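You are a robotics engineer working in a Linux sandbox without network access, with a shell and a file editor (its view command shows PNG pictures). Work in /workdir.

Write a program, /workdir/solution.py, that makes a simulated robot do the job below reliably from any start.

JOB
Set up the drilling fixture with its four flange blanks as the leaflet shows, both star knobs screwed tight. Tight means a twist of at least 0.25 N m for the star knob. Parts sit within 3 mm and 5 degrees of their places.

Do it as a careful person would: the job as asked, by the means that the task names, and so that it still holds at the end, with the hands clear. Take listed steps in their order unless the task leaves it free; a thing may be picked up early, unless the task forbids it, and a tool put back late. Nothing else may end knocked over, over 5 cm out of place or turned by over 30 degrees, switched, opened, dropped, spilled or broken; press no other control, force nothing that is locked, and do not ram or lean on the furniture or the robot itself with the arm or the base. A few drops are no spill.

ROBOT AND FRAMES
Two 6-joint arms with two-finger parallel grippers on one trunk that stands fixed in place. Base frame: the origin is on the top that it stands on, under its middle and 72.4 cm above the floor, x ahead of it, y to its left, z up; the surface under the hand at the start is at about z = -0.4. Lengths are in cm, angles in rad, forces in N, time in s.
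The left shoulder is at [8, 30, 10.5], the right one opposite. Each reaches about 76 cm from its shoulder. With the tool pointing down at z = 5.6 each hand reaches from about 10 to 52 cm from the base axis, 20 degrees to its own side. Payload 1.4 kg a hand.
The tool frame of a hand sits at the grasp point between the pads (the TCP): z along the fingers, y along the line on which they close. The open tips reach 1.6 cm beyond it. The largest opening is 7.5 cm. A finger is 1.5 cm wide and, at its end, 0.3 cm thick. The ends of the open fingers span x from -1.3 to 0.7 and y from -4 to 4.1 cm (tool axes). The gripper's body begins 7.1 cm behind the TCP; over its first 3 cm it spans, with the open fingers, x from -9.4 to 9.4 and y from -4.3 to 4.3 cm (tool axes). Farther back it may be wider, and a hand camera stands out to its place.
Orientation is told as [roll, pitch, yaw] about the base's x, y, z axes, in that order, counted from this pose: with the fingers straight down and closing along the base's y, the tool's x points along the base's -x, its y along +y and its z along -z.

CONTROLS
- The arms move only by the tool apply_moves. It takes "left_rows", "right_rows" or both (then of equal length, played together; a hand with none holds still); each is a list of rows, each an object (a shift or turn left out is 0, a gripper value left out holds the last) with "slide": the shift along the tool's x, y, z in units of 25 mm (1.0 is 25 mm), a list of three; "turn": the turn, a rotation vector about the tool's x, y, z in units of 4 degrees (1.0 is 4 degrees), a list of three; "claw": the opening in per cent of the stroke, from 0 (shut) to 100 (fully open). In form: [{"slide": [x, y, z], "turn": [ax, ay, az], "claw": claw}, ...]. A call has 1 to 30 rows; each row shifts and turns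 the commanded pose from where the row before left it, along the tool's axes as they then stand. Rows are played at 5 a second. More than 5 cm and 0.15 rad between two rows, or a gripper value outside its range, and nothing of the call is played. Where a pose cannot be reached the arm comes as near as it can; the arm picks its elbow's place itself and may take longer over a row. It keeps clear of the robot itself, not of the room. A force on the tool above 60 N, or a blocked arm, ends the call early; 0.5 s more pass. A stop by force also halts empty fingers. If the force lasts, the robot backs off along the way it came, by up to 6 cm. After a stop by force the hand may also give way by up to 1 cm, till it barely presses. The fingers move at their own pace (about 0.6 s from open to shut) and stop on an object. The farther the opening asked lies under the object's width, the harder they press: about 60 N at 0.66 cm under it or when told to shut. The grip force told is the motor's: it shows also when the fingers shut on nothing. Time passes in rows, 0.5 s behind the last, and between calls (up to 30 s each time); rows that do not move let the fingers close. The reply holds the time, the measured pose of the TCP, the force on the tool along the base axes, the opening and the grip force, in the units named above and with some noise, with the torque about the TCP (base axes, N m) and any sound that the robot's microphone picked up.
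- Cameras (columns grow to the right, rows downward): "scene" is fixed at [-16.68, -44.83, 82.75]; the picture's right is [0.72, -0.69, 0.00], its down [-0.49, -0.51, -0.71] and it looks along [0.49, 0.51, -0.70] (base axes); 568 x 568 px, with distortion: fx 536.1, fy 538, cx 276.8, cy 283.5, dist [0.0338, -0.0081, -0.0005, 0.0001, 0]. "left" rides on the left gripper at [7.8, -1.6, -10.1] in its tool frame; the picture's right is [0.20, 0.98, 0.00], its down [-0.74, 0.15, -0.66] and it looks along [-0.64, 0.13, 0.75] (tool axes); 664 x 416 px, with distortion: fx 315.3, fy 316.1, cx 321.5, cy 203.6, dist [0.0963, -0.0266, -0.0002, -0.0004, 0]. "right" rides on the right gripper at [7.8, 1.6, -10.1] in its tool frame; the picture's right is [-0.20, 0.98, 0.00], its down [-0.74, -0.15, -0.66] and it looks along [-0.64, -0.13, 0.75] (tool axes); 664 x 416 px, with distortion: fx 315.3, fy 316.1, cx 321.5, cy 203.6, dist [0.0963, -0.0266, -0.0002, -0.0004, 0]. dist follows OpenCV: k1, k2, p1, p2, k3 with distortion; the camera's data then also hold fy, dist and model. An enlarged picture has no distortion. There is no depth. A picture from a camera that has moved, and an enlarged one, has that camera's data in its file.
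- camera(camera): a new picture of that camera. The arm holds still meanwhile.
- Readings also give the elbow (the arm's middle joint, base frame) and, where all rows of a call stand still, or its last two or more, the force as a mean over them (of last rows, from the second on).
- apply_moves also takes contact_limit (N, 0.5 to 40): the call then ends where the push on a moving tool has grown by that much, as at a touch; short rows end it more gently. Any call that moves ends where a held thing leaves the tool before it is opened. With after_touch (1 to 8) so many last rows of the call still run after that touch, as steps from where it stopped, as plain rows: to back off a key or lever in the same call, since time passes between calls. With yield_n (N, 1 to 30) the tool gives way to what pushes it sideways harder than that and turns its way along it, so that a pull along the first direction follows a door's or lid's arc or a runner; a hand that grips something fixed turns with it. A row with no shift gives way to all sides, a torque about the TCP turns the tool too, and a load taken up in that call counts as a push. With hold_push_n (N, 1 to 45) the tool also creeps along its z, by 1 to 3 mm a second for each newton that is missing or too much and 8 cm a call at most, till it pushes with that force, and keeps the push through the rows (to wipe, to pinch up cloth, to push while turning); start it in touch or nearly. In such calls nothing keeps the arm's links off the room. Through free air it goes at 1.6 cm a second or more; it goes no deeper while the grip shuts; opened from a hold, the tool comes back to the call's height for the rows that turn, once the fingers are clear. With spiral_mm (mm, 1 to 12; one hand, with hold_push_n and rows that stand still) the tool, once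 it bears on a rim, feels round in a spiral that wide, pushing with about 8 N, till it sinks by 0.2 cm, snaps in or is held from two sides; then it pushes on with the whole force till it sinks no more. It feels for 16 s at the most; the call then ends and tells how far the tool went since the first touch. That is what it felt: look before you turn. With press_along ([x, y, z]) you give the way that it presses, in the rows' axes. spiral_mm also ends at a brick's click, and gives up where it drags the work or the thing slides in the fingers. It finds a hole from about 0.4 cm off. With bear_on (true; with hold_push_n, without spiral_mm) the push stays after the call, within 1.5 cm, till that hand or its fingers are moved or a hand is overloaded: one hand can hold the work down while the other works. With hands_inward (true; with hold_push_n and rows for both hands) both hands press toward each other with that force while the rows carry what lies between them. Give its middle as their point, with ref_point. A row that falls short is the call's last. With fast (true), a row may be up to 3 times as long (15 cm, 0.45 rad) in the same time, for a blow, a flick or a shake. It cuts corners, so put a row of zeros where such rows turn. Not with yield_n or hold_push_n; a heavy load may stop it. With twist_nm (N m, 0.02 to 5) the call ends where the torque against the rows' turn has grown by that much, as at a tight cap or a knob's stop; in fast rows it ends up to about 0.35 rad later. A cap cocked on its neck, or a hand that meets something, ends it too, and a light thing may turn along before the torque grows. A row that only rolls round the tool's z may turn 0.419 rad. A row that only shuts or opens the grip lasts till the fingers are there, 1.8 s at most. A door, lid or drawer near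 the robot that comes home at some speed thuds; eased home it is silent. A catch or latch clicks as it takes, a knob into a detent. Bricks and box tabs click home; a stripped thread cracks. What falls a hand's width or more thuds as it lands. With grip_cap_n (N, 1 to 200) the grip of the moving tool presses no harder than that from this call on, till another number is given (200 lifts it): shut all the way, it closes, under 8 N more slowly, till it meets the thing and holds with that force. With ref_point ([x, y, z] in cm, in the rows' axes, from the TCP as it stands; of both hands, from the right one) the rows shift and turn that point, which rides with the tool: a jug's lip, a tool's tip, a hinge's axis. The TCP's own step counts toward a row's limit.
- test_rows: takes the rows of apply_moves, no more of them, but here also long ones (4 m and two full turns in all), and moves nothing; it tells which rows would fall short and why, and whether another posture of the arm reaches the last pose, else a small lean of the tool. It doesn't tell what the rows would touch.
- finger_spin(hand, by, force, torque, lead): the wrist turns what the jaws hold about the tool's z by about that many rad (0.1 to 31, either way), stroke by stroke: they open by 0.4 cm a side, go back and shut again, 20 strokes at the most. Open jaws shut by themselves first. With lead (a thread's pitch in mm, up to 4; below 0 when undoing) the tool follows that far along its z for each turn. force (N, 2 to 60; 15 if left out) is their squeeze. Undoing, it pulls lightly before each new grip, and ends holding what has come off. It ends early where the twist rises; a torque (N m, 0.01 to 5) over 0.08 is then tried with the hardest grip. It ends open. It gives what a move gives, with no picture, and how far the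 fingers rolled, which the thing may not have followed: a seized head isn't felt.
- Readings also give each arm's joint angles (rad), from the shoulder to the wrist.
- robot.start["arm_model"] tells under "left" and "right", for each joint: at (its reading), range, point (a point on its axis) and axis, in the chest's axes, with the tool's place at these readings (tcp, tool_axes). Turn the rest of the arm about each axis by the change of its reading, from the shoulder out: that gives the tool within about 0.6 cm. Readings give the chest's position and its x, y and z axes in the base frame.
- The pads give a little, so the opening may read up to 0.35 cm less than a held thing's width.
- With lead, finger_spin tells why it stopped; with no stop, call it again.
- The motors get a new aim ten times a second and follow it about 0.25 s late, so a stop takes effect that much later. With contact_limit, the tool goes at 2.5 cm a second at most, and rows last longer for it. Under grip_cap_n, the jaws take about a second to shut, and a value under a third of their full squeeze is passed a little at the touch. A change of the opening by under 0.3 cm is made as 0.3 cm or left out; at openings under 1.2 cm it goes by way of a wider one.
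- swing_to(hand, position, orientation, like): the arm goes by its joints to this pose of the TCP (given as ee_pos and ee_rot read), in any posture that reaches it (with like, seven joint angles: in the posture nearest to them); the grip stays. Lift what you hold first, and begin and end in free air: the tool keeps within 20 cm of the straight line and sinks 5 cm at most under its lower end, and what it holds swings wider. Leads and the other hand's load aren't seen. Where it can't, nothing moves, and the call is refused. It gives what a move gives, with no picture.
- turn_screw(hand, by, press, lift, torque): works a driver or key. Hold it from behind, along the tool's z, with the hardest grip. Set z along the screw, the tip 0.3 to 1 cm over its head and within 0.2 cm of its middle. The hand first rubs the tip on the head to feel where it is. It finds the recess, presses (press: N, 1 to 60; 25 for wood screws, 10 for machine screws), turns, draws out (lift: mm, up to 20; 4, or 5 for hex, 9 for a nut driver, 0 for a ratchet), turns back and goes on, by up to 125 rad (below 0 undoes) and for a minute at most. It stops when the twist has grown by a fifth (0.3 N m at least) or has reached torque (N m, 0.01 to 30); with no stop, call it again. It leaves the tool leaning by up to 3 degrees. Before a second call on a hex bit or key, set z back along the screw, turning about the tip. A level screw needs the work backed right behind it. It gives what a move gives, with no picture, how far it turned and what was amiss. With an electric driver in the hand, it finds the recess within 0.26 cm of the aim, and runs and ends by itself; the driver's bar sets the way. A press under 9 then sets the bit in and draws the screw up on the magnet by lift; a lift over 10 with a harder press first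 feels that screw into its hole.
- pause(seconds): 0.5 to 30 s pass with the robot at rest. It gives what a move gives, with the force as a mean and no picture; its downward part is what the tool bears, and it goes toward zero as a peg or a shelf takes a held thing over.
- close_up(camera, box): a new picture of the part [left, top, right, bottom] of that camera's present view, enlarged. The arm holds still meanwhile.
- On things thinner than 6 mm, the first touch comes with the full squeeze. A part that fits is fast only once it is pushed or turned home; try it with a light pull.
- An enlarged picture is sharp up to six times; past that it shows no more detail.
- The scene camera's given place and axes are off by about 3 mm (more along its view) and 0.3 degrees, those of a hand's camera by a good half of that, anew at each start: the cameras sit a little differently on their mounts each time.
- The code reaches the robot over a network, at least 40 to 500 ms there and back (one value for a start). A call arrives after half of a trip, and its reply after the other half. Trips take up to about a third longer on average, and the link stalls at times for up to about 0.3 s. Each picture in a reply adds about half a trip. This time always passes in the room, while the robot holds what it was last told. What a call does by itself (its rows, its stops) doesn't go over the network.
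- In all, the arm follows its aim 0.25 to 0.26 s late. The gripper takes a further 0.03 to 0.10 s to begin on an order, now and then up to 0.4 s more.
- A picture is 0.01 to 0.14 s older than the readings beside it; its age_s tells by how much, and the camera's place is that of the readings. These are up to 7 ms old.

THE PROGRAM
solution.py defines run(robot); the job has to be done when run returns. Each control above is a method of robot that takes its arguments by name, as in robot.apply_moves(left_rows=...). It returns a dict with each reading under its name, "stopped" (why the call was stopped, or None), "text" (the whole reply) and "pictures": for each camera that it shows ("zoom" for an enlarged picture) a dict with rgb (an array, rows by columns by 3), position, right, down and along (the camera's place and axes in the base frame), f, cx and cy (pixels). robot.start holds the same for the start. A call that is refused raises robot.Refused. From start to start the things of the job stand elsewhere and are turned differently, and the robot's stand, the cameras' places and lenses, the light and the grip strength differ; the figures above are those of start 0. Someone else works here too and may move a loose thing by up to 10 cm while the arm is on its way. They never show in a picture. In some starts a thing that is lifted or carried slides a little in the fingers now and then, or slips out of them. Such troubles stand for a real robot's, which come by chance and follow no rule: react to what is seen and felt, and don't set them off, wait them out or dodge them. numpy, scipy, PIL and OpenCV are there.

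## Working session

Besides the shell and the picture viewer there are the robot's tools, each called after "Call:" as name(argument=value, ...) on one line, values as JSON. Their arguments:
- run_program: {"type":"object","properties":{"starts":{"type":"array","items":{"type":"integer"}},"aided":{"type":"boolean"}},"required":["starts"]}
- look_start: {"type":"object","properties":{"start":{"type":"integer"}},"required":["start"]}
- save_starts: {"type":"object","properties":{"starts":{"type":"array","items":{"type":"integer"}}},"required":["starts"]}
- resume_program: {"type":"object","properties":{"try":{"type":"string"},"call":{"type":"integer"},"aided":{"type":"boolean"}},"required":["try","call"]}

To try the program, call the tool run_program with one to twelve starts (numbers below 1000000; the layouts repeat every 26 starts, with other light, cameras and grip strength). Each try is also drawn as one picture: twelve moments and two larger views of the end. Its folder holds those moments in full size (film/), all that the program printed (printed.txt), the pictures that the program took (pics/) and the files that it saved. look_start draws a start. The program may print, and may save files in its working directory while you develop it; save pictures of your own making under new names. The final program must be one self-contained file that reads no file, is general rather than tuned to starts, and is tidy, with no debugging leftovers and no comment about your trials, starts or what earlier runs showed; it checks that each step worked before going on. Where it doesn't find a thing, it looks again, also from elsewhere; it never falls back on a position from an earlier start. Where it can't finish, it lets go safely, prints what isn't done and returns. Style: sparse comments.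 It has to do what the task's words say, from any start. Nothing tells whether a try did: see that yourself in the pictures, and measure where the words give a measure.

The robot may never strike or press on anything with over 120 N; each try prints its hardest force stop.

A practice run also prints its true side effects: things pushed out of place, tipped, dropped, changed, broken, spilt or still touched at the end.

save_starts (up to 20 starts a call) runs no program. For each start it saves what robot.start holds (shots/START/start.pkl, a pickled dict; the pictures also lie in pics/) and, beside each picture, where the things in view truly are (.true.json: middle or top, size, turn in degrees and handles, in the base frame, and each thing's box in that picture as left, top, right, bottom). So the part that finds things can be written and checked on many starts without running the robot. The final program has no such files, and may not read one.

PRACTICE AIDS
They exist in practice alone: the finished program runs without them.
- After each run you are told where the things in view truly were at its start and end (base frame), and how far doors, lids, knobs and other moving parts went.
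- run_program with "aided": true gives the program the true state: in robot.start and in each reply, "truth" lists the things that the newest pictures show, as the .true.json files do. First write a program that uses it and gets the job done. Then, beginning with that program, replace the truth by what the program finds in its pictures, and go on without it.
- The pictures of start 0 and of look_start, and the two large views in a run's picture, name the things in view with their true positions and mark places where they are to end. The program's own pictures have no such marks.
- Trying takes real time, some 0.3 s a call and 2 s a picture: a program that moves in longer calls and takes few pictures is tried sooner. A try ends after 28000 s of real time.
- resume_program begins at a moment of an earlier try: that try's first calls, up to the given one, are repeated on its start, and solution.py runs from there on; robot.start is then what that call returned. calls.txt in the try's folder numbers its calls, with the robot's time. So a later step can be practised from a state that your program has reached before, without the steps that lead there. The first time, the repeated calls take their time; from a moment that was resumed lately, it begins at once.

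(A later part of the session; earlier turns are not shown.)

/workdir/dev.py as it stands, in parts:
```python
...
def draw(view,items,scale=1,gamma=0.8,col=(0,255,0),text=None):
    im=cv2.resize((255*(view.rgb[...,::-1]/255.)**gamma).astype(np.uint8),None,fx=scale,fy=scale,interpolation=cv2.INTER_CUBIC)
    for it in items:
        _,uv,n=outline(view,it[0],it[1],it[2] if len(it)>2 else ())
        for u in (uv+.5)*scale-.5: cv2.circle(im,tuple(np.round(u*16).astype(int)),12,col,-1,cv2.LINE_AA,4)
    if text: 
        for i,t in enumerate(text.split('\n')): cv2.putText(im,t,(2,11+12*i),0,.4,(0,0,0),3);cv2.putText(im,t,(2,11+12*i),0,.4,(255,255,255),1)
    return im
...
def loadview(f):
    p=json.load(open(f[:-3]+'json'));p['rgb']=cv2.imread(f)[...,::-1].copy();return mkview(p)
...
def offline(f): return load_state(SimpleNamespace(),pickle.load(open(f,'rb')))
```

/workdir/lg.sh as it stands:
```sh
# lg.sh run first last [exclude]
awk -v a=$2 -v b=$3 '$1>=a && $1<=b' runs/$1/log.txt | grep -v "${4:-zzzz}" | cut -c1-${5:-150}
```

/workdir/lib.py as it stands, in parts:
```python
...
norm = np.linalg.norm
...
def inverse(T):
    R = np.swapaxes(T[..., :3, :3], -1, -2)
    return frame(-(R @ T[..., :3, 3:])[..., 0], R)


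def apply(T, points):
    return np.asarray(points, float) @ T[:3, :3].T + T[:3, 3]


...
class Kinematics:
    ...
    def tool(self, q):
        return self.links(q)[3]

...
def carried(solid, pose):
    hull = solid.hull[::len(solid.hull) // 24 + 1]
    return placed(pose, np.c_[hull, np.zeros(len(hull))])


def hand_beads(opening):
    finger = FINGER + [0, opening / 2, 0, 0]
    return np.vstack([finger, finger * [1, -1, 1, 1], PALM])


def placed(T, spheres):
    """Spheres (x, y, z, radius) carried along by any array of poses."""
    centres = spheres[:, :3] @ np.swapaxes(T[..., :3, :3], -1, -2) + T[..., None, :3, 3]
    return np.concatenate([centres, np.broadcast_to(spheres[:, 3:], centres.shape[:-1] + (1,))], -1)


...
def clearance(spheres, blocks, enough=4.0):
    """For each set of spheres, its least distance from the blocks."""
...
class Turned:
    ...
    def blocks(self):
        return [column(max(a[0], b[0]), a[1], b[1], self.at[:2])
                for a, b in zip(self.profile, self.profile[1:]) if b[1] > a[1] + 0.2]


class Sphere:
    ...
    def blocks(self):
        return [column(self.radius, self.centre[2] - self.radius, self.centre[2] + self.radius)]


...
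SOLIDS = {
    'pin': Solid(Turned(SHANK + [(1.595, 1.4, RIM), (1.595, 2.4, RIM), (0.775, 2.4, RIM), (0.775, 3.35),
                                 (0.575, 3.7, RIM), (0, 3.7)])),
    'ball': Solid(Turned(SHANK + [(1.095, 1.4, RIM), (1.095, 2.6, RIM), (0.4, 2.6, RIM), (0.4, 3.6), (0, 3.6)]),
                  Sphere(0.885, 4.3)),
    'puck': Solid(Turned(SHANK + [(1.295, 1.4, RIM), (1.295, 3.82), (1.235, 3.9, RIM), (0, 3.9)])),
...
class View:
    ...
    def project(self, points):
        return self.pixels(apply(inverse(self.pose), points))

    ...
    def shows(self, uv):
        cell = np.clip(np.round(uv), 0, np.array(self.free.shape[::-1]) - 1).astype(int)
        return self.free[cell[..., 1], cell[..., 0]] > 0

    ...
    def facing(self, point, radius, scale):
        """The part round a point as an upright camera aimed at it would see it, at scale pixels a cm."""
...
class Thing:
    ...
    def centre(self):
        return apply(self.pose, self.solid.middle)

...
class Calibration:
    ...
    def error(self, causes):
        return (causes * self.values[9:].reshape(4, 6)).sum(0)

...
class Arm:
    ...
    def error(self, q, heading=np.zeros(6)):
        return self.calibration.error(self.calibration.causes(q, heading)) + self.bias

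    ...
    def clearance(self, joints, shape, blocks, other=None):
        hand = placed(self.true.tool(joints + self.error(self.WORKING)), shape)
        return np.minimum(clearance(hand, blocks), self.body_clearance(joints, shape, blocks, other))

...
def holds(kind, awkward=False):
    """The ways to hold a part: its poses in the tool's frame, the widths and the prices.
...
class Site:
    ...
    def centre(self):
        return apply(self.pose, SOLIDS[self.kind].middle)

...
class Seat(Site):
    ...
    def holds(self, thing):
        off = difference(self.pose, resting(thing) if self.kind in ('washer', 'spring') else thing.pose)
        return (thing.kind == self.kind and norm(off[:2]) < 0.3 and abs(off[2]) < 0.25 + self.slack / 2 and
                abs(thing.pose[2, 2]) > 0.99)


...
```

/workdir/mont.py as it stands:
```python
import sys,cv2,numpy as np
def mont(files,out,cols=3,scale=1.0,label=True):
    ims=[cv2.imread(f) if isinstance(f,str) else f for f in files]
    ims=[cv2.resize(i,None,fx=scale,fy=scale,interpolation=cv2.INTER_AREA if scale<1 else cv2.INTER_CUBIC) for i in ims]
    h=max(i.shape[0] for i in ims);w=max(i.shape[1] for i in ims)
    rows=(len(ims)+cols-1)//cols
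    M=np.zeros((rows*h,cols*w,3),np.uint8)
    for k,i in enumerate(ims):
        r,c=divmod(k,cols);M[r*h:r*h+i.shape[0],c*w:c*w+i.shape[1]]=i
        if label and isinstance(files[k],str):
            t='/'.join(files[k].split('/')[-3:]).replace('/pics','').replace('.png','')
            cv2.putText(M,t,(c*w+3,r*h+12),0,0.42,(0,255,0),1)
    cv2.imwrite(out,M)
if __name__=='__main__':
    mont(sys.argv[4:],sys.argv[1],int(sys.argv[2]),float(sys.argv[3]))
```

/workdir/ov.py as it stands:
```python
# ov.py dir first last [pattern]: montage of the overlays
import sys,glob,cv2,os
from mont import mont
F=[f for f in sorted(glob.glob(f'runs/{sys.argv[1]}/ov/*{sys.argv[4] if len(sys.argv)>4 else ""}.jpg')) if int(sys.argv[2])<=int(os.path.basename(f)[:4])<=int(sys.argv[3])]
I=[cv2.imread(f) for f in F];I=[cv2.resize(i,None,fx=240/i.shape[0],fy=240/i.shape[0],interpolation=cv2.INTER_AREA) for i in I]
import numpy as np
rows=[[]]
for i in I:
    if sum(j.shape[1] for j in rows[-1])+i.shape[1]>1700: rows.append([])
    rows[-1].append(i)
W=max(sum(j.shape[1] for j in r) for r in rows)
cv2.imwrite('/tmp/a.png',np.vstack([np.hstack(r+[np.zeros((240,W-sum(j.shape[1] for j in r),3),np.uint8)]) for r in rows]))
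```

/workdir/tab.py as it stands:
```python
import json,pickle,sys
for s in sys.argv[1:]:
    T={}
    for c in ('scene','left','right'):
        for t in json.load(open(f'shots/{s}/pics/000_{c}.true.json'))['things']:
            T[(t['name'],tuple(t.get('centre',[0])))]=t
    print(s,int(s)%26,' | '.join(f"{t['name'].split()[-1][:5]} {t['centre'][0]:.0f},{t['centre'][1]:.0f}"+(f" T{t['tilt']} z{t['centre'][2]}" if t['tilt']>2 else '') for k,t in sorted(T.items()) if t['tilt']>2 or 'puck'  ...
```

View /tmp/a.png

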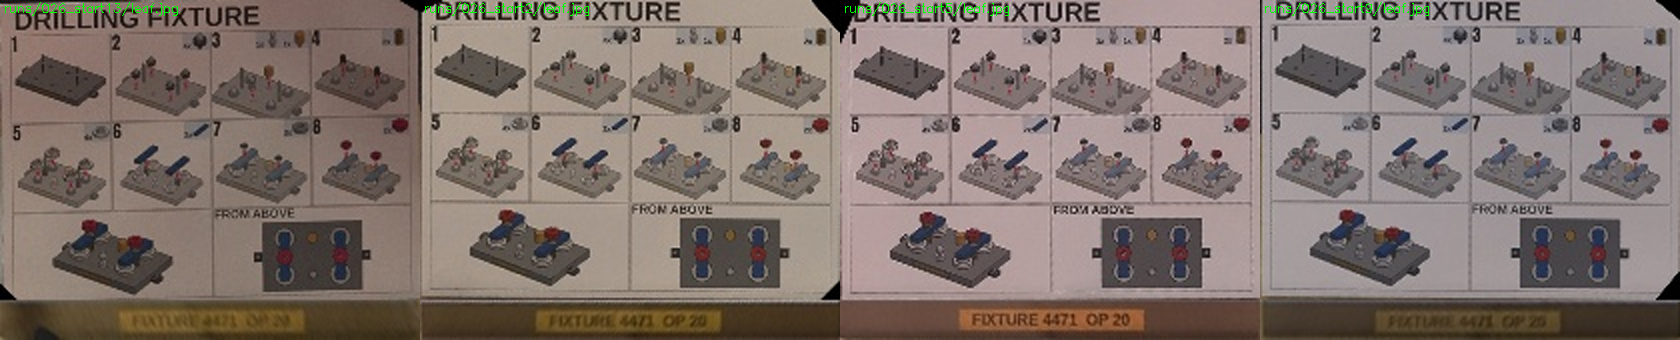

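```bash
cd /workdir && ./lg.sh 026_start13 0 900 'plate|travel|settle|lowered' 150 | head -120
```

```text
2 4s   travel left lag -2. -22. -22. -12. -14. -2.;
4 8s   travel right lag -12. -4. 10. -22. -6. -11.;
9 17s   travel right lag -4. 14. -4. 9. -0. -14.;
11 24s   travel right lag 5. -13. 15. -17. -13. 20.;
13 26s   travel right lag 4. 16. 14. -31. -19. -11.;
15 32s   travel right lag -12. -19. 22. -27. 12. -11.;
17 36s   travel right lag -13. 14. -18. 16. 23. 20.;
19 41s   travel right lag 10. 24. -19. 14. -12. 13.;
22 49s   travel right lag -15. 2. -14. -16. -4. 2.;
23 54s   travel left lag -0. -16. 15. -12. -13. 6.;
25 60s   travel left lag -12. -3. 15. 16. 21. -12.;
27 62s   travel left lag -7. 1. 17. -15. 24. 8.;
29 66s   travel left lag 8. 19. -25. 22. -19. -16.;
31 72s   travel left lag 8. -2. 13. -18. 10. 11.;
33 74s   travel left lag 12. 12. -28. 24. 6. -0.;
35 79s   travel left lag -7. 11. -15. -16. -16. -10.;
37 82s   travel left lag -11. 16. -17. 18. 15. 13.;
39 88s   travel left lag 2. 14. -19. -13. -15. -14.;
47 88s SURVEY missing [] real 135
49 88s PICK pin left 35. 34.7 2.3; lean 7 w 3.1 price 1.9 -> -7. 4.5 0.5;
50 120s   travel left lag 1. -19. 18. -20. -9. 6.;
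51 120s   spot pin 0.87 1.00 moved -0.11 0.37 0.04; tilt 1 low -0.06
53 122s   spot pin 0.86 1.00 moved -0.01 0.09 -0.1 ; tilt 1 low -0.16
57 128s   settle -0.6 0.8 -0.4 0.1 -0.1 -0.2;
60 132s   held 0.69 0.73 change 0. -0.1 -0.8 1.4 0.3 -0.5; vs plan 0.6 -0.1 -0.4; open 3.1
61 135s   travel left lag 5. 18. -15. 14. 12. 4.;
62 135s   held 0.61 0.74 change 0. -0. 0. 0.1 0.1 -0. ; vs plan 0.6 -0.1 -0.4; open 3.1
63 135s     plate 0.90 128 corr 0.6 -1.7 -0.4; off 2.4 4.2 -11.7 0.5 -0.3 -0. ;
65 137s     plate 0.91 125 corr -0.7 0.2 -0.1; off -0.5 -0.8 -5.3 -0. -0.2 -0. ;
66 137s   held 0.62 0.74 change 0.1 -0.1 -0.1 0.1 0. -0. ; vs plan 0.7 -0.2 -0.5; open 3.1
68 138s     plate 0.90 128 corr 0.2 0.3 0.4; off -2.6 1.4 -4.9 0.5 0.3 0. ;
70 140s     plate 0.91 126 corr -0.2 -0.1 -0.2; off -1.2 0.6 -4.9 0.4 -0. -0. ;
71 142s   lowered 0.99 0.2 0.1 2.5 -0.2 -1. 0. ; F [-2.0, 0.2, 0.4]
72 144s   lowered 0.65 0.1 -0.1 7.5 -0.4 -1.5 0. ; F [-1.1, -0.5, 1.3]
74 146s     plate 0.92 112 corr -0.2 1.9 1.1; off -0.2 -0.1 13.1 0.2 -0.1 0. ;
75 146s   held 0.49 0.73 change 0.2 0. -0.3 -0.1 -0. 0. ; vs plan 0.8 -0.2 -0.8; open 3.1
75 146s   SEATED pin 0. -0.2 -1.1 0.1 -0.1 0. ; F [5.0, -2.4, 2.6]
78 150s     plate 0.83 141 corr 0.5 -0.3 0.5;
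79 150s   DONE pin 0.76 1.00 -0.2 0.2 0. -0.1 0.3 0. ;
79 150s PICK pin left 40.8 31.4 2.3; lean 7 w 3.1 price 1.9 -> 7. 4.5 0.5;
80 157s   travel left lag 12. -22. -2. -3. -14. -17.;
82 157s   spot pin 0.04 0.98 moved -0.23 0.47 -0.06; tilt 4 low -0.20
82 157s PRINT Trying again: the pin is not where it was
82 157s PICK pin left 40.1 39.9 2.3; lean 7 w 3.1 price 1.9 -> 7. 4.5 0.5;
83 169s   travel left lag -7. 23. -16. 13. 1. 12.;
84 169s   spot pin 0.66 1.00 moved -0.02 -0.18 -0.14; tilt 2 low -0.24
86 172s   spot pin 0.63 1.01 moved 0.01 -0.06 -0.08; tilt 1 low -0.31
87 174s   settle 0.3 0.9 0. -0.2 0.2 -0.1;
90 177s   held 0.41 0.73 change -0.3 0.4 -1. -0.3 -0.2 0.1; vs plan -0.3 0.4 -0.7; open 3.07
91 182s   travel left lag 11. 21. 10. -7. 3. 10.;
92 182s   held 0.40 0.73 change -0.1 0.1 0.1 -0.2 -0.3 0.1; vs plan -0.4 0.5 -0.6; open 3.07
93 182s     plate 0.86 237 corr 0.5 0.6 1.8; off 4.8 -1.1 -13.3 -1. 0.1 0. ;
95 184s     plate 0.88 232 corr -0.4 -0.4 0.2; off -0.4 -1. -7.1 0.1 -0.3 0. ;
96 184s   held 0.44 0.72 change 0.1 0. -0.1 -0.2 0.2 0.1; vs plan -0.2 0.5 -0.7; open 3.07
98 186s     plate 0.87 218 corr 0.3 0.6 1.5; off 1.4 -1.8 -2.8 0.5 -0. -0. ;
100 187s     plate 0.85 218 corr -0.3 0.5 -0.2; off -0.5 1. -2.8 1. 0.4 0. ;
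101 190s   lowered 0.78 0.6 -0.2 3.5 0.3 -0.3 0. ; F [0.1, 0.4, 2.0]
103 192s     plate 0.85 213 corr -1. 0.5 -1.9; off 0.3 0.2 2. 0.5 -0.1 -0. ;
104 192s   held 0.39 0.73 change 0.1 -0. -0.1 -0. 0.1 0. ; vs plan -0.1 0.5 -0.8; open 3.07
106 196s     plate 0.85 212 corr 0.1 0.4 0.2; off 0.2 0.3 1.9 0.8 0.2 -0. ;
107 196s   held 0.39 0.72 change 0.1 0. -0.1 -0.2 0.2 0.1; vs plan -0. 0.5 -0.9; open 3.07
110 204s     plate 0.84 209 corr 0.5 -0.7 0.7; off 0.4 1.1 2. 0.9 0.3 -0. ;
111 204s   held 0.38 0.72 change -0. -0. 0. 0.1 0.1 -0. ; vs plan -0. 0.5 -0.9; open 3.07
114 213s     plate 0.84 207 corr -0.2 0.6 0.3; off -0.4 1.2 2.1 1.3 0.4 0. ;
115 213s   held 0.41 0.72 change 0.1 -0. -0. -0. 0.1 0. ; vs plan 0. 0.5 -0.9; open 3.07
116 215s PRINT Trying again: the pin does not go home
117 218s   travel left lag -4. 16. 15. -3. -10. -15.;
118 218s   held 0.40 0.73 change -0.1 0. -0. 0.2 -0.3 -0.1; vs plan -0.1 0.5 -0.9; open 3.07
123 226s   spot pin 0.63 1.00 moved 0.01 0.01 0.18; tilt 2 low 0.55
123 226s PICK pin left 13.7 -6.3 2.8; lean 7 w 3.1 price 1.9 -> 7. -4.5 0.5;
124 233s   travel left lag -5. -28. 17. -16. 15. -13.;
125 233s   spot pin 0.62 1.00 moved -0.16 -0.05 0.02; tilt 2 low 0.57
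127 235s   spot pin 0.61 1.00 moved -0.03 0.03 -0.25; tilt 2 low 0.32
128 237s   settle -0.3 -0. -0.2 0.1 -0.1 -0. ;
131 241s   held 0.41 0.73 change -0.3 0.4 -1.1 -0. -1.1 0. ; vs plan 0.4 0.4 -0.3; open 3.07
132 244s   travel left lag 0. 14. -4. -6. -4. 6.;
133 244s   held 0.40 0.72 change 0. -0. -0.1 0. -0.1 -0. ; vs plan 0.5 0.3 -0.4; open 3.07
134 244s     plate 0.87 264 corr 0.3 2.8 1.5; off -1.8 -5.5 -12.7 -1.1 0.1 -0. ;
136 246s     plate 0.85 252 corr -0.1 0.6 -0.3; off -0.9 -0.6 -3.7 0.1 0. -0. ;
137 246s   held 0.43 0.72 change 0.1 -0. -0.1 0.1 0. -0. ; vs plan 0.6 0.3 -0.5; open 3.07
139 248s     plate 0.85 251 corr 0.3 -0.7 0.4; off -1.6 1.8 -3.6 0.6 0.2 0. ;
141 249s     plate 0.86 251 corr -0.2 0.1 -0. ; off -1.4 1.7 -3.6 0.6 0.1 -0. ;
143 251s     plate 0.84 253 corr 0.1 -0.5 0. ; off -0.9 1.1 -3.7 0.5 0. -0. ;
144 253s   lowered 0.87 0.2 -0.2 2.7 -0.5 -0.8 -0. ; F [-1.1, 1.9, 1.8]
145 255s   lowered 0.63 0. -0.3 3. -0.5 -0.8 -0. ; F [-1.2, 1.3, 4.3]
148 258s     plate 0.85 254 corr -0. 0.9 0.1; off 0.2 -1.7 -3.6 -0.5 -0.4 0. ;
149 258s   held 0.40 0.72 change -0.1 0.1 0.2 -0.1 -0. 0. ; vs plan 0.4 0.4 -0.3; open 3.07
151 260s     plate 0.84 257 corr -0. -0.3 -0.3; off 0.4 -0.7 -3.4 -0.5 -0.3 -0. ;
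153 261s     plate 0.84 257 corr 0.1 -0. 0. ; off 0.4 -0.7 -3.4 -0.5 -0.3 -0. ;
155 263s     plate 0.84 258 corr 0.1 -0.2 -0. ; off -1.7 2.2 -3.2 0.1 0.1 0. ;
157 265s     plate 0.85 257 corr -0. -0.6 0.1; off -1.1 1. -3.3 -0.1 -0. -0. ;
158 267s   lowered 0.83 0.3 -0.1 2.9 -1. -0.8 -0. ; F [-1.6, 1.8, 2.3]
159 269s   lowered 0.61 0.3 0.1 3.2 -1.1 -0.8 -0. ; F [-2.3, 1.0, 3.7]
161 271s     plate 0.85 251 corr 0.1 0.1 -0.6; off -0.1 -0.1 1.9 0.4 0.4 0. ;
162 271s   held 0.44 0.73 change -0.1 0. 0.1 0.1 0. -0. ; vs plan 0.4 0.4 -0.2; open 3.07
164 275s     plate 0.84 245 corr -0.2 0.7 -0.3; off -2.9 2.5 4. 1.2 1.1 0. ;
165 275s   held 0.35 0.73 change 3.1 -0.7 -0.5 1.1 11. -0.8; vs plan 3.5 -0.3 -0.7; open 3.07
168 283s     plate 0.84 246 corr -0. 0.5 0. ; off -0.1 0.9 4.1 -5.2 -8.4 0. ;
169 283s   held 0.34 0.73 change 1.6 0.3 -2.2 -0.6 0.8 0.5; vs plan 5.1 -0. -2.9; open 3.07
172 292s     plate 0.84 243 corr 0.3 -0.4 -0.1; off 0.2 0.2 2.9 -5.8 -8.3 0. ;
173 292s   held 0.36 0.73 change 0.5 -0.2 0.6 0.1 4.8 -0.5; vs plan 5.5 -0.2 -2.4; open 3.07
174 295s PRINT Trying again: the pin does not go home
175 298s   travel left lag 1. -22. 21. -24. 18. -10.;
176 298s PRINT Trying again: the pin does not show between the fingers
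177 301s   travel left lag 9. -15. 16. 9. 11. 7.;
178 301s   held 0.37 0.74 change -0.2 0.7 1.1 -0.6 1.3 0.2; vs plan 5.4 0.5 -1.2; open 3.07
183 309s   spot pin 0.67 1.00 moved -0.07 0.03 -0.27; tilt 2 low -0.21
183 309s PICK pin left 27.7 29.3 2.3; lean 7 w 3.1 price 1.9 -> -7. -4.5 0.5;
184 315s   travel left lag 10. 7. -21. 18. -11. -4.;
185 315s   spot pin 0.67 1.00 moved -0.18 0.04 -0.13; tilt 1 low -0.34
187 317s   spot pin 0.64 1.00 moved 0.01 -0.06 -0.06; tilt 2 low -0.40
188 319s   settle -0.1 -0.1 1. -0. -0.3 -0. ;
191 323s   held 0.40 0.73 change -0.3 0.6 0.3 -0.6 -0.3 0.1; vs plan -0. 0.6 -0.6; open 3.07
192 326s   travel left lag -4. 17. 5. -13. -3. -7.;
193 326s   held 0.40 0.73 change 0.6 0.1 -0.7 -0.5 0.4 0.2; vs plan 0.6 0.7 -1.3; open 3.07
194 326s     plate 0.89 226 corr -0.3 0.2 -1.3; off 1. -3.3 -15.6 -0.5 -0.1 -0. ;
196 328s     plate 0.88 207 corr -0.1 1.7 -0.3; off -0.2 -1.5 -4.8 -0.1 -0.1 0. ;
197 328s   held 0.40 0.72 change 0.1 -0. -0.2 -0.1 0.1 0. ; vs plan 0.7 0.7 -1.4; open 3.07
199 330s     plate 0.87 202 corr -0.3 -2. 0.1; off -1.7 0.5 -4.9 0.2 0.2 0. ;
200 332s   lowered 0.99 0.1 -0.6 2. -0.4 -1.1 -0. ; F [-2.5, 0.4, 2.3]
```

```bash
cd /workdir && python ov.py 026_start13 40 420 spot; grep -E "PICK|PRINT|DONE" runs/026_start13/log.txt | cut -c1-130 | head -50
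```

```text
49 88s PICK pin left 35. 34.7 2.3; lean 7 w 3.1 price 1.9 -> -7. 4.5 0.5;
79 150s   DONE pin 0.76 1.00 -0.2 0.2 0. -0.1 0.3 0. ;
79 150s PICK pin left 40.8 31.4 2.3; lean 7 w 3.1 price 1.9 -> 7. 4.5 0.5;
82 157s PRINT Trying again: the pin is not where it was
82 157s PICK pin left 40.1 39.9 2.3; lean 7 w 3.1 price 1.9 -> 7. 4.5 0.5;
116 215s PRINT Trying again: the pin does not go home
123 226s PICK pin left 13.7 -6.3 2.8; lean 7 w 3.1 price 1.9 -> 7. -4.5 0.5;
174 295s PRINT Trying again: the pin does not go home
176 298s PRINT Trying again: the pin does not show between the fingers
183 309s PICK pin left 27.7 29.3 2.3; lean 7 w 3.1 price 1.9 -> -7. -4.5 0.5;
292 437s PRINT Trying again: the pin does not go home
299 448s PICK pin left 32.4 24.3 2.3; lean 7 w 3.1 price 2.2 -> 7. 4.5 0.5;
323 478s   DONE pin 0.77 1.00 0.1 -0.2 0.1 0.1 -0.1 0. ;
323 478s PICK pin left 48.9 26.2 2.3; lean -7 w 3.1 price 3.1 -> -7. -4.5 0.5;
384 558s PRINT Trying again: the pin does not go home
391 571s PICK pin left 39.1 -9.2 2.3; lean 30 w 3.1 price 3.3 -> -7. -4.5 0.5;
401 590s PRINT Trying again: the left hand does not get there
401 590s PICK pin left 14.2 0.8 2.5; lean 30 w 3.1 price 3.3 -> -7. -4.5 0.5;
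408 604s PRINT Trying again: the left hand was held up (stopped in row 6 (left hand): the held thing left the tool; the commanded 
412 607s PICK pin left 39.2 -9.3 2.4; lean 30 w 3.1 price 3.5 -> -7. -4.5 0.5;
422 629s PRINT Trying again: the left hand does not get there
422 629s PICK pin right 14.5 -0.1 2.4; lean 7 w 3.1 price 1.9 -> 7. -4.5 0.5;
456 686s PRINT Trying again: the pin does not go home
463 696s PICK pin right 38.9 -9.5 2.6; lean -7 w 3.1 price 2.8 -> 7. -4.5 0.5;
505 754s PRINT Trying again: the pin does not go home
512 767s PICK pin right 13.2 -5. 2.3; lean 22 w 3.1 price 2.9 -> 7. -4.5 0.5;
539 803s   DONE pin 0.72 0.94 0.3 -0.1 0.2 -0.1 0.2 0. ;
539 803s PICK pin left 13.3 -11.7 2.3; lean 30 w 3.1 price 3.4 -> -7. -4.5 0.5;
550 828s PRINT Trying again: the left hand does not get there
550 828s PICK pin right 12.7 -12.3 2.9; lean 38 w 3.1 price 3.9 -> -7. -4.5 0.5;
562 857s PRINT Trying again: the pin does not show between the fingers
564 862s PRINT Trying again: the pin does not show between the fingers
566 864s PRINT Trying again: the pin does not show between the fingers
566 864s PRINT Traceback (most recent call last):
566 864s PRINT real 1135 cpu 123
```

View /tmp/a.png

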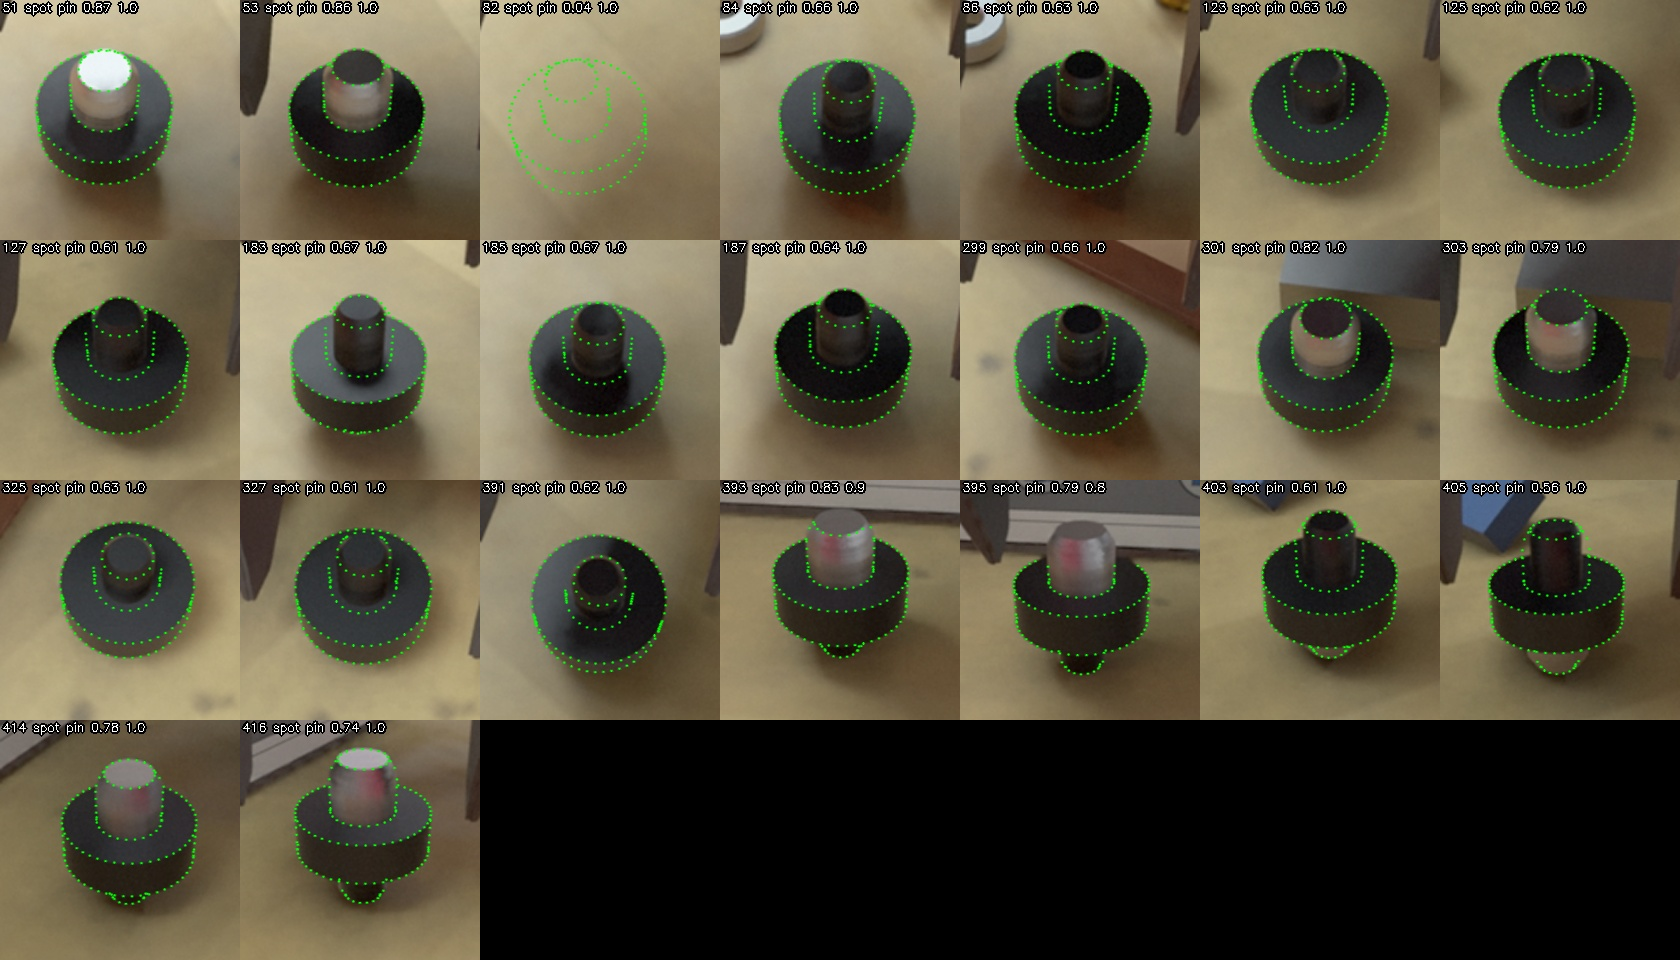

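```bash
cd /workdir && cat t_m.py; python t_m.py 026_start13 391 402; python tab.py 13 | head -30; ls runs/026_start13 | head -20; ls runs/026_start13/pics | head -30
```

```text
from dev import *
r,a0,b0=sys.argv[1],int(sys.argv[2]),int(sys.argv[3])
M=pickle.load(open(f'runs/{r}/moves.pkl','rb'));rig,s=offline(f'runs/{r}/state.pkl')
k=lambda x:' '.join('%4.0f'%(1000*v) for v in x)
for m in M:
    if a0<=m['n']<=b0:
        a=rig.arms[m['arm']=='right'];w=m['want'][-1] if m['want'] is not None else m['q1']
        print(m['n'],'want',k(w-m['q0']),'|miss',k(m['q1']-w),'|lag',k(m['cmd'][-1]-m['q1']),'|mm',(10*(a.true.tool(m['q1'])-a.true.tool(w))[:3,3]).round(1))
391 want  198  277 -417 -531  224 -712 |miss   -6    0    3   19  -10   17 |lag    4   22  -17  -14    8  -18 |mm [-7.4  0.5 -2.5]
393 want    6   21   73 -116   10  -17 |miss   -8   -1   -5   -6   -9   12 |lag    6   23   10  -12    6  -13 |mm [-2.6 -5.9  2.6]
395 want    7    8   31  -27    9  -12 |miss   -4    6  -10    6   -3    5 |lag    9   17   17  -22   16  -15 |mm [-1.4 -2.5  0.1]
396 want    4   -5   10   -6    0    0 |miss   -3    1   -9    3   -4    1 |lag    9  -35   19  -21    3   -3 |mm [-0.6 -2.8  1.9]
397 want    3    0    9   -3    8    0 |miss   -3    2  -10    0   -2   -0 |lag   11   -8   22  -19   16   -1 |mm [ 0.3 -3.1  2.3]
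398 want    3   -3   10    0    0    0 |miss    0    2    4   -0   -2    0 |lag   10  -36   15    5    1   -2 |mm [-0.9  0.8 -2.1]
399 want    0   -2   -4    0    4    0 |miss   -2   -3   -9   -0   -3    1 |lag    3  -32  -23    4   17   -2 |mm [ 0.9 -3.   4.6]
400 want    2  -20 -114  144    0   -4 |miss    0    0    0    0    0    0 |lag    4  -31  -24   24   11  -15 |mm [0. 0. 0.]
401 want -391 -826 1054 -221  -70 -118 |miss   -7   10    1  -11   -3    9 |lag   -0  -27   17   -9  -15  -22 |mm [-2.2 -2.6 -2.1]
13 13 puck 61,35 | clamp 16,-19 T41 z0.8 | clamp 24,-8 T37 z0.7 | ball 72,21 T96 z0.8 z0 -0.3
calls.txt
film
film.png
fits.pkl
leaf.jpg
log.txt
moves.pkl
ov
pics
printed.txt
s123.pkl
s183.pkl
s299.pkl
s323.pkl
s391.pkl
s401.pkl
s412.pkl
s422.pkl
s463.pkl
s49.pkl
000_left.json
000_left.png
000_right.json
000_right.png
000_scene.json
000_scene.png
006_zoom.json
006_zoom.png
007_zoom.json
007_zoom.png
008_zoom.json
008_zoom.png
010_zoom.json
010_zoom.png
013_zoom.json
013_zoom.png
016_zoom.json
016_zoom.png
018_zoom.json
018_zoom.png
021_zoom.json
021_zoom.png
023_zoom.json
023_zoom.png
026_zoom.json
026_zoom.png
032_zoom.json
032_zoom.png
035_zoom.json
035_zoom.png
```

```bash
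cd /workdir && cat tab.py; python - <<'E'
import json,glob
d=json.load(open(glob.glob('shots/13/pics/*scene.true.json')[0]))
d=d if isinstance(d,list) else d.get('things',d)
for t in d: print(str(t)[:210])
E
```

```text
import json,pickle,sys
for s in sys.argv[1:]:
    T={}
    for c in ('scene','left','right'):
        for t in json.load(open(f'shots/{s}/pics/000_{c}.true.json'))['things']:
            T[(t['name'],tuple(t.get('centre',[0])))]=t
    print(s,int(s)%26,' | '.join(f"{t['name'].split()[-1][:5]} {t['centre'][0]:.0f},{t['centre'][1]:.0f}"+(f" T{t['tilt']} z{t['centre'][2]}" if t['tilt']>2 else '') for k,t in sorted(T.items()) if t['tilt']>2 or 'puck' in t['name'] or 'clamp' in t['name']), 'z0',min(t['foot_top_z'][0] for t in T.values() if t['tilt']==0))
{'name': 'locating pin', 'centre': [34.9, 34.4, 1.5], 'size': [3.1, 3.1, 3.7], 'yaw': -1.0, 'tilt': 0, 'foot_top_z': [-0.3, 3.4], 'box': [294, 377, 313, 397]}
{'name': 'flange blank', 'centre': [6.5, -11.0, 0.8], 'size': [5.2, 5.2, 2.2], 'yaw': 153.0, 'tilt': 0, 'foot_top_z': [-0.3, 1.9], 'box': [386, 162, 411, 181]}
{'name': 'locating pin', 'centre': [40.7, 31.1, 1.5], 'size': [3.1, 3.1, 3.7], 'yaw': 65.0, 'tilt': 0, 'foot_top_z': [-0.3, 3.4], 'box': [258, 364, 276, 384]}
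{'name': 'flange blank', 'centre': [0.6, 12.1, 0.8], 'size': [5.2, 5.2, 2.2], 'yaw': 35.0, 'tilt': 0, 'foot_top_z': [-0.3, 1.9], 'box': [455, 246, 474, 271]}
{'name': 'locating pin', 'centre': [32.3, 23.9, 1.5], 'size': [3.1, 3.1, 3.7], 'yaw': 166.0, 'tilt': 0, 'foot_top_z': [-0.3, 3.4], 'box': [298, 322, 316, 341]}
{'name': 'flange blank', 'centre': [18.9, 16.9, 0.8], 'size': [5.2, 5.2, 2.2], 'yaw': 132.0, 'tilt': 0, 'foot_top_z': [-0.3, 1.9], 'box': [357, 280, 386, 307]}
{'name': 'locating pin', 'centre': [39.1, -9.5, 1.5], 'size': [3.1, 3.1, 3.7], 'yaw': -24.0, 'tilt': 0, 'foot_top_z': [-0.3, 3.4], 'box': [235, 186, 250, 202]}
{'name': 'flange blank', 'centre': [13.5, 8.5, 0.8], 'size': [5.2, 5.2, 2.2], 'yaw': -8.0, 'tilt': 0, 'foot_top_z': [-0.3, 1.9], 'box': [375, 240, 403, 265]}
{'name': 'tooling ball', 'centre': [71.6, 21.0, 0.8], 'size': [2.2, 2.2, 5.2], 'yaw': -114.0, 'tilt': 96, 'foot_top_z': [-0.6, 2.1], 'box': [69, 346, 98, 360]}
{'name': 'brass setting puck', 'centre': [60.8, 35.0, 2.2], 'size': [2.6, 2.6, 3.9], 'yaw': -95.0, 'tilt': 0, 'foot_top_z': [0.3, 4.2], 'box': [141, 400, 158, 421]}
{'name': 'lift spring', 'centre': [48.4, 5.4, 1.3], 'size': [1.9, 1.9, 3.2], 'yaw': 76.0, 'tilt': 0, 'foot_top_z': [-0.3, 2.9]}
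{'name': 'bridge clamp', 'centre': [16.4, -18.8, 0.8], 'size': [12.0, 2.6, 1.9], 'yaw': -133.0, 'tilt': 41, 'foot_top_z': [-0.8, 2.4], 'box': [324, 126, 364, 172]}
{'name': 'thick washer', 'centre': [43.1, 44.3, 0.1], 'size': [2.5, 2.5, 0.8], 'yaw': -155.0, 'tilt': 0, 'foot_top_z': [-0.3, 0.5], 'box': [258, 445, 273, 461]}
{'name': 'lift spring', 'centre': [47.8, 38.9, 1.3], 'size': [1.9, 1.9, 3.2], 'yaw': -159.0, 'tilt': 0, 'foot_top_z': [-0.3, 2.9], 'box': [226, 415, 237, 432]}
{'name': 'bridge clamp', 'centre': [23.6, -7.8, 0.7], 'size': [12.0, 2.6, 1.9], 'yaw': -24.0, 'tilt': 37, 'foot_top_z': [-0.8, 2.3], 'box': [289, 181, 351, 202]}
{'name': 'thick washer', 'centre': [41.5, 23.9, 0.1], 'size': [2.5, 2.5, 0.8], 'yaw': 26.0, 'tilt': 0, 'foot_top_z': [-0.3, 0.5]}
```

```bash
cd /workdir && cat > /tmp/p.py <<'E'
import sys;sys.path.insert(0,'/workdir')
from dev import *
ims=[]
for f in sorted(glob.glob('runs/026_start13/pics/0*_zoom.png')):
    v=loadview(f)
    p=np.array([40.7,31.1,1.5])
    if v.shows(v.project(p)) and apply(inverse(v.pose),p)[2]>5:
        c=v.facing(p,4.5,26);ims.append(draw(c,[],text=f[-12:]))
print(len(ims))
ims=ims[:14]+[0*ims[0]]*(14-len(ims[:14]))
cv2.imwrite('/tmp/a.png',np.vstack([np.hstack(ims[:7]),np.hstack(ims[7:])]))
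E
python /tmp/p.py; python tab.py $(seq 0 25) | grep -o "pin [^|]*T[0-9]*" | sed 's/.*T/T/' | sort | uniq -c
```

```text
16
      9 T128
      1 T25
      2 T51
      2 T90
```

View /tmp/a.png

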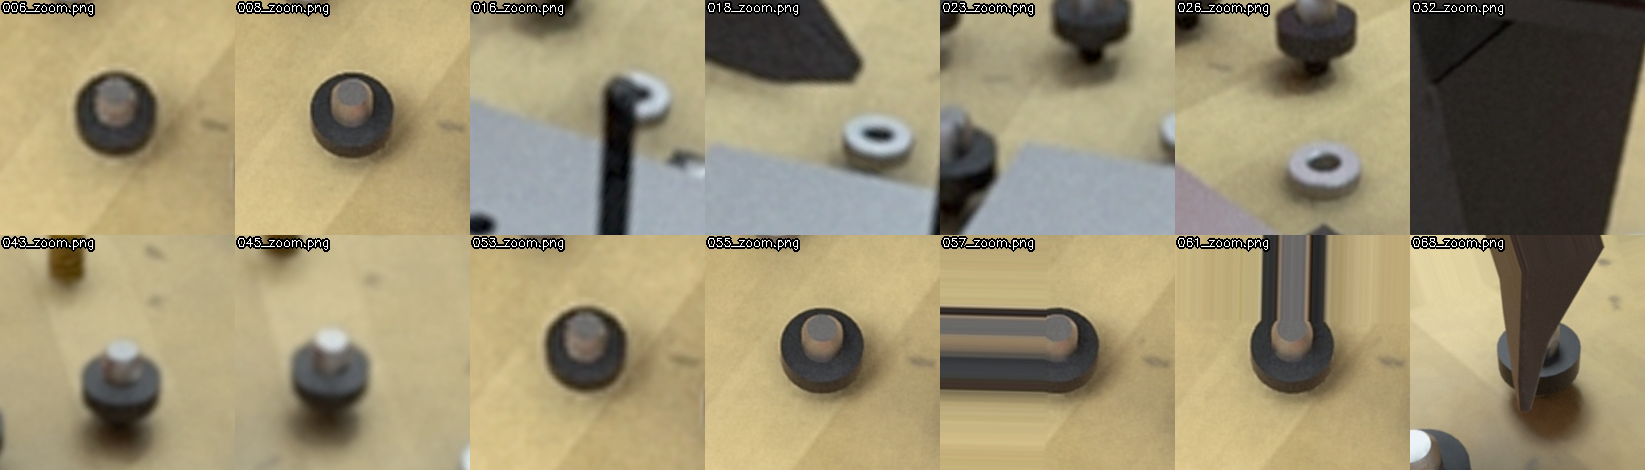

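```bash
cd /workdir && python mont.py /tmp/a.png 5 0.5 $(ls runs/026_start13/pics/*_zoom.png | awk -F/ '{n=substr($4,1,3)+0; if(n>=66&&n<=125) print}' | head -20); sed -n 48,86p runs/026_start13/calls.txt | cut -c1-100
```

```text
48 110.6 s close_up
49 110.7 s close_up
50 120.1 s apply_moves
51 120.2 s close_up
52 122.2 s apply_moves
53 122.3 s close_up
54 124.2 s apply_moves
55 125.5 s apply_moves
56 126.9 s apply_moves
57 128.3 s apply_moves
58 129.7 s apply_moves
59 131.7 s apply_moves
60 131.7 s close_up
61 134.9 s apply_moves
62 135.0 s close_up
63 135.2 s close_up
64 136.7 s apply_moves
65 136.8 s close_up
66 137.0 s close_up
67 138.4 s apply_moves
68 138.5 s close_up
69 140.0 s apply_moves
70 140.1 s close_up
71 142.3 s apply_moves
72 144.3 s apply_moves
73 146.3 s apply_moves
74 146.4 s close_up
75 146.6 s close_up
76 148.1 s apply_moves
77 150.1 s apply_moves
78 150.1 s close_up
79 150.3 s close_up
80 157.4 s apply_moves
81 157.5 s close_up
82 157.8 s close_up
83 169.4 s apply_moves
84 169.5 s close_up
85 171.6 s apply_moves
86 171.6 s close_up
```

View /tmp/a.png

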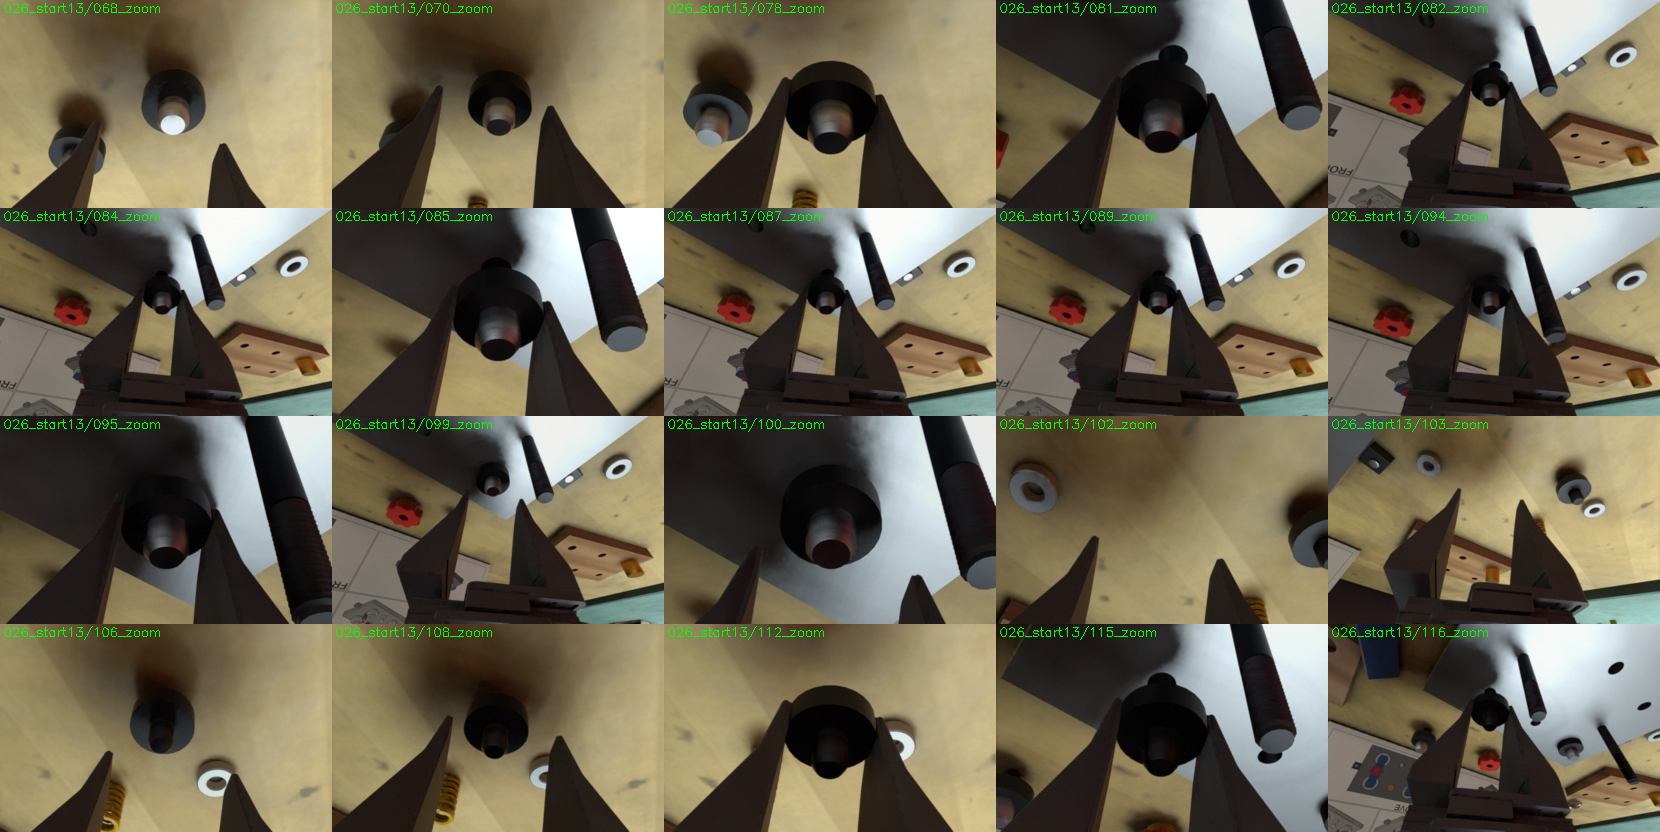

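```bash
cd /workdir && cat > /tmp/p.py <<'E'
import sys;sys.path.insert(0,'/workdir')
from dev import *
M=pickle.load(open('runs/026_start13/moves.pkl','rb'));rig,s=offline('runs/026_start13/survey.pkl')
pin=min(rig.room.loose,key=lambda t:norm(t.centre()-[40.8,31.4,2]));print(pin.centre(),rig.room.level,rig.room.plate[:3,3])
a=rig.arms[0]
for m in M:
    if m['n'] in(60,79):
        path=np.vstack([m['q0'],m['want']]);print(m['n'],len(path))
        qs=np.vstack([np.linspace(p,q,12) for p,q in zip(path,path[1:])])
        h=holds('pin');k=np.argmin(h[2]);shape=np.vstack([hand_beads(3.1),carried(SOLIDS['pin'],h[0][k])]) if m['n']==60 else hand_beads(5.1)
        T=a.true.tool(qs+a.error(a.WORKING));c=clearance(placed(T,shape),pin.blocks(),9.)
        for t,x in list(zip(T,c))[::3]: print(t[:3,3].round(1),round(x,2))
E
python /tmp/p.py; grep -i -E "sound|thud|heard" runs/026_*/log.txt | head
```

```text
[40.753 31.395  2.165] 0.43162965140018583 [32.764  8.996  2.632]
60 5
[34.5 35.   7. ] 4.61
[34.6 35.   7.5] 4.84
[34.6 35.   8. ] 5.03
[34.7 35.   8.4] 5.23
[34.7 35.   8.7] 5.38
[38.1 29.6  9.3] 2.7
[40.3 23.2  9.7] 6.84
[41.1 16.1  9.7] 9.0
[40.7 11.1  9.6] 9.0
[40.7 11.1  9.3] 9.0
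[40.7 11.1  9. ] 9.0
[40.7 11.1  8.7] 9.0
[40.7 11.1  8.5] 9.0
[40.6 11.1  8.2] 9.0
[40.6 11.1  7.8] 9.0
[40.6 11.1  7.5] 9.0
79 4
[40.7 11.2  7.4] 9.0
[40.8 11.2  8.7] 9.0
[40.9 11.2  9.9] 9.0
[40.9 11.1 11.2] 9.0
[40.9 11.1 12. ] 9.0
[42.  16.5 10.9] 9.0
[42.2 21.8  9.7] 7.3
[41.6 26.9  8.6] 3.03
[40.8 30.2  7.8] 2.18
[40.8 30.5  7.7] 2.22
[40.7 30.8  7.7] 2.3
[40.6 31.1  7.6] 2.42
```

```bash
cd /workdir && for s in 2 5 9; do grep -n -E "PRINT" runs/026_start$s/log.txt | cut -c1-120; done; for s in 2 5 9; do grep -E "SEATED (pin|ball|puck)" runs/026_start$s/log.txt | cut -c1-120; done
```

```text
90:145 239s PRINT Trying again: the plate does not show
121:200 314s PRINT Trying again: the pin does not go home
563:928 1428s PRINT A star knob is tight at 0.55 N m.
590:1006 1616s PRINT Trying again: the right hand does not get there
627:1071 1772s PRINT A star knob is tight at 0.62 N m.
629:1074 1780s PRINT real 2160 cpu 118
71:138 310s PRINT Trying again: the pin is not where it was
127:228 465s PRINT Trying again: the pin does not go home
195:330 621s PRINT Trying again: the spring is not where it was
433:697 1177s PRINT Trying again: the right hand does not get there
492:806 1460s PRINT A star knob is tight at 0.53 N m.
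539:896 1722s PRINT A star knob is tight at 0.59 N m.
541:898 1727s PRINT real 2149 cpu 167
57:105 211s PRINT Trying again: the pin does not go home
316:486 791s PRINT Trying again: the left arm fell short (None)
477:771 1302s PRINT A star knob is tight at 0.61 N m.
535:911 1642s PRINT A star knob is tight at 0.53 N m.
537:914 1650s PRINT real 1997 cpu 133
76 140s   SEATED pin 0.4 0.1 -0.1 -0.1 -0.2 -0. ; F [3.6, -1.5, 2.7]
101 175s   SEATED pin 0.2 -0.3 -0.3 0.3 0.1 -0. ; F [3.2, -3.7, 2.5]
127 208s   SEATED pin 0.2 0. -0.9 -0.2 0.3 -0. ; F [3.2, -1.1, 0.1]
234 371s   SEATED pin 0. -0.1 -0.3 0.2 -0.5 -0. ; F [4.8, -6.2, 1.0]
265 410s   SEATED ball 0.3 -0.1 -0.8 0.6 0.3 -0. ; F [3.4, -2.5, 0.8]
295 447s   SEATED puck -0.6 0.5 0.1 -0.1 0.2 -0. ; F [4.1, -2.4, 1.1]
83 210s   SEATED pin -0.4 -0.2 -0.3 0.2 -0.3 0. ; F [1.3, 0.9, 2.3]
114 257s   SEATED pin 0.4 -0.5 -0.2 0. -0.1 0. ; F [0.4, -0.6, 4.1]
182 397s   SEATED pin -1.4 -2.3 -1.2 -2.6 1.1 -0. ; F [-3.2, -4.1, 6.4]
261 514s   SEATED pin -0.3 -0.3 0. -0.1 -0.1 -0. ; F [0.9, 0.0, 2.1]
289 558s   SEATED ball 0.2 -0.2 -0.2 0.8 0.2 -0. ; F [3.4, -6.8, 1.6]
323 610s   SEATED puck -0.5 0.2 -0. -0.2 0.5 -0. ; F [2.9, 1.0, 0.5]
67 152s   SEATED pin 0.1 -0.4 -0.1 -0.2 -0.1 -0. ; F [4.9, -2.4, 1.9]
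135 254s   SEATED pin 0.4 -0.1 -0.3 0.2 0.3 0. ; F [4.9, -4.5, 1.3]
172 303s   SEATED pin 0.5 -0. -1.3 -0.1 0.2 0. ; F [0.5, -1.8, 10.1]
198 338s   SEATED pin 0.2 -0.3 -0.4 0. -0. 0. ; F [2.7, -4.3, 0.5]
226 376s   SEATED ball 0.3 -0.1 -1.3 -0.5 -0.4 -0. ; F [-0.6, 0.7, 9.3]
271 444s   SEATED puck 0.2 -0.4 -0.3 -0.2 0.1 -0. ; F [5.2, -3.7, 0.7]
```

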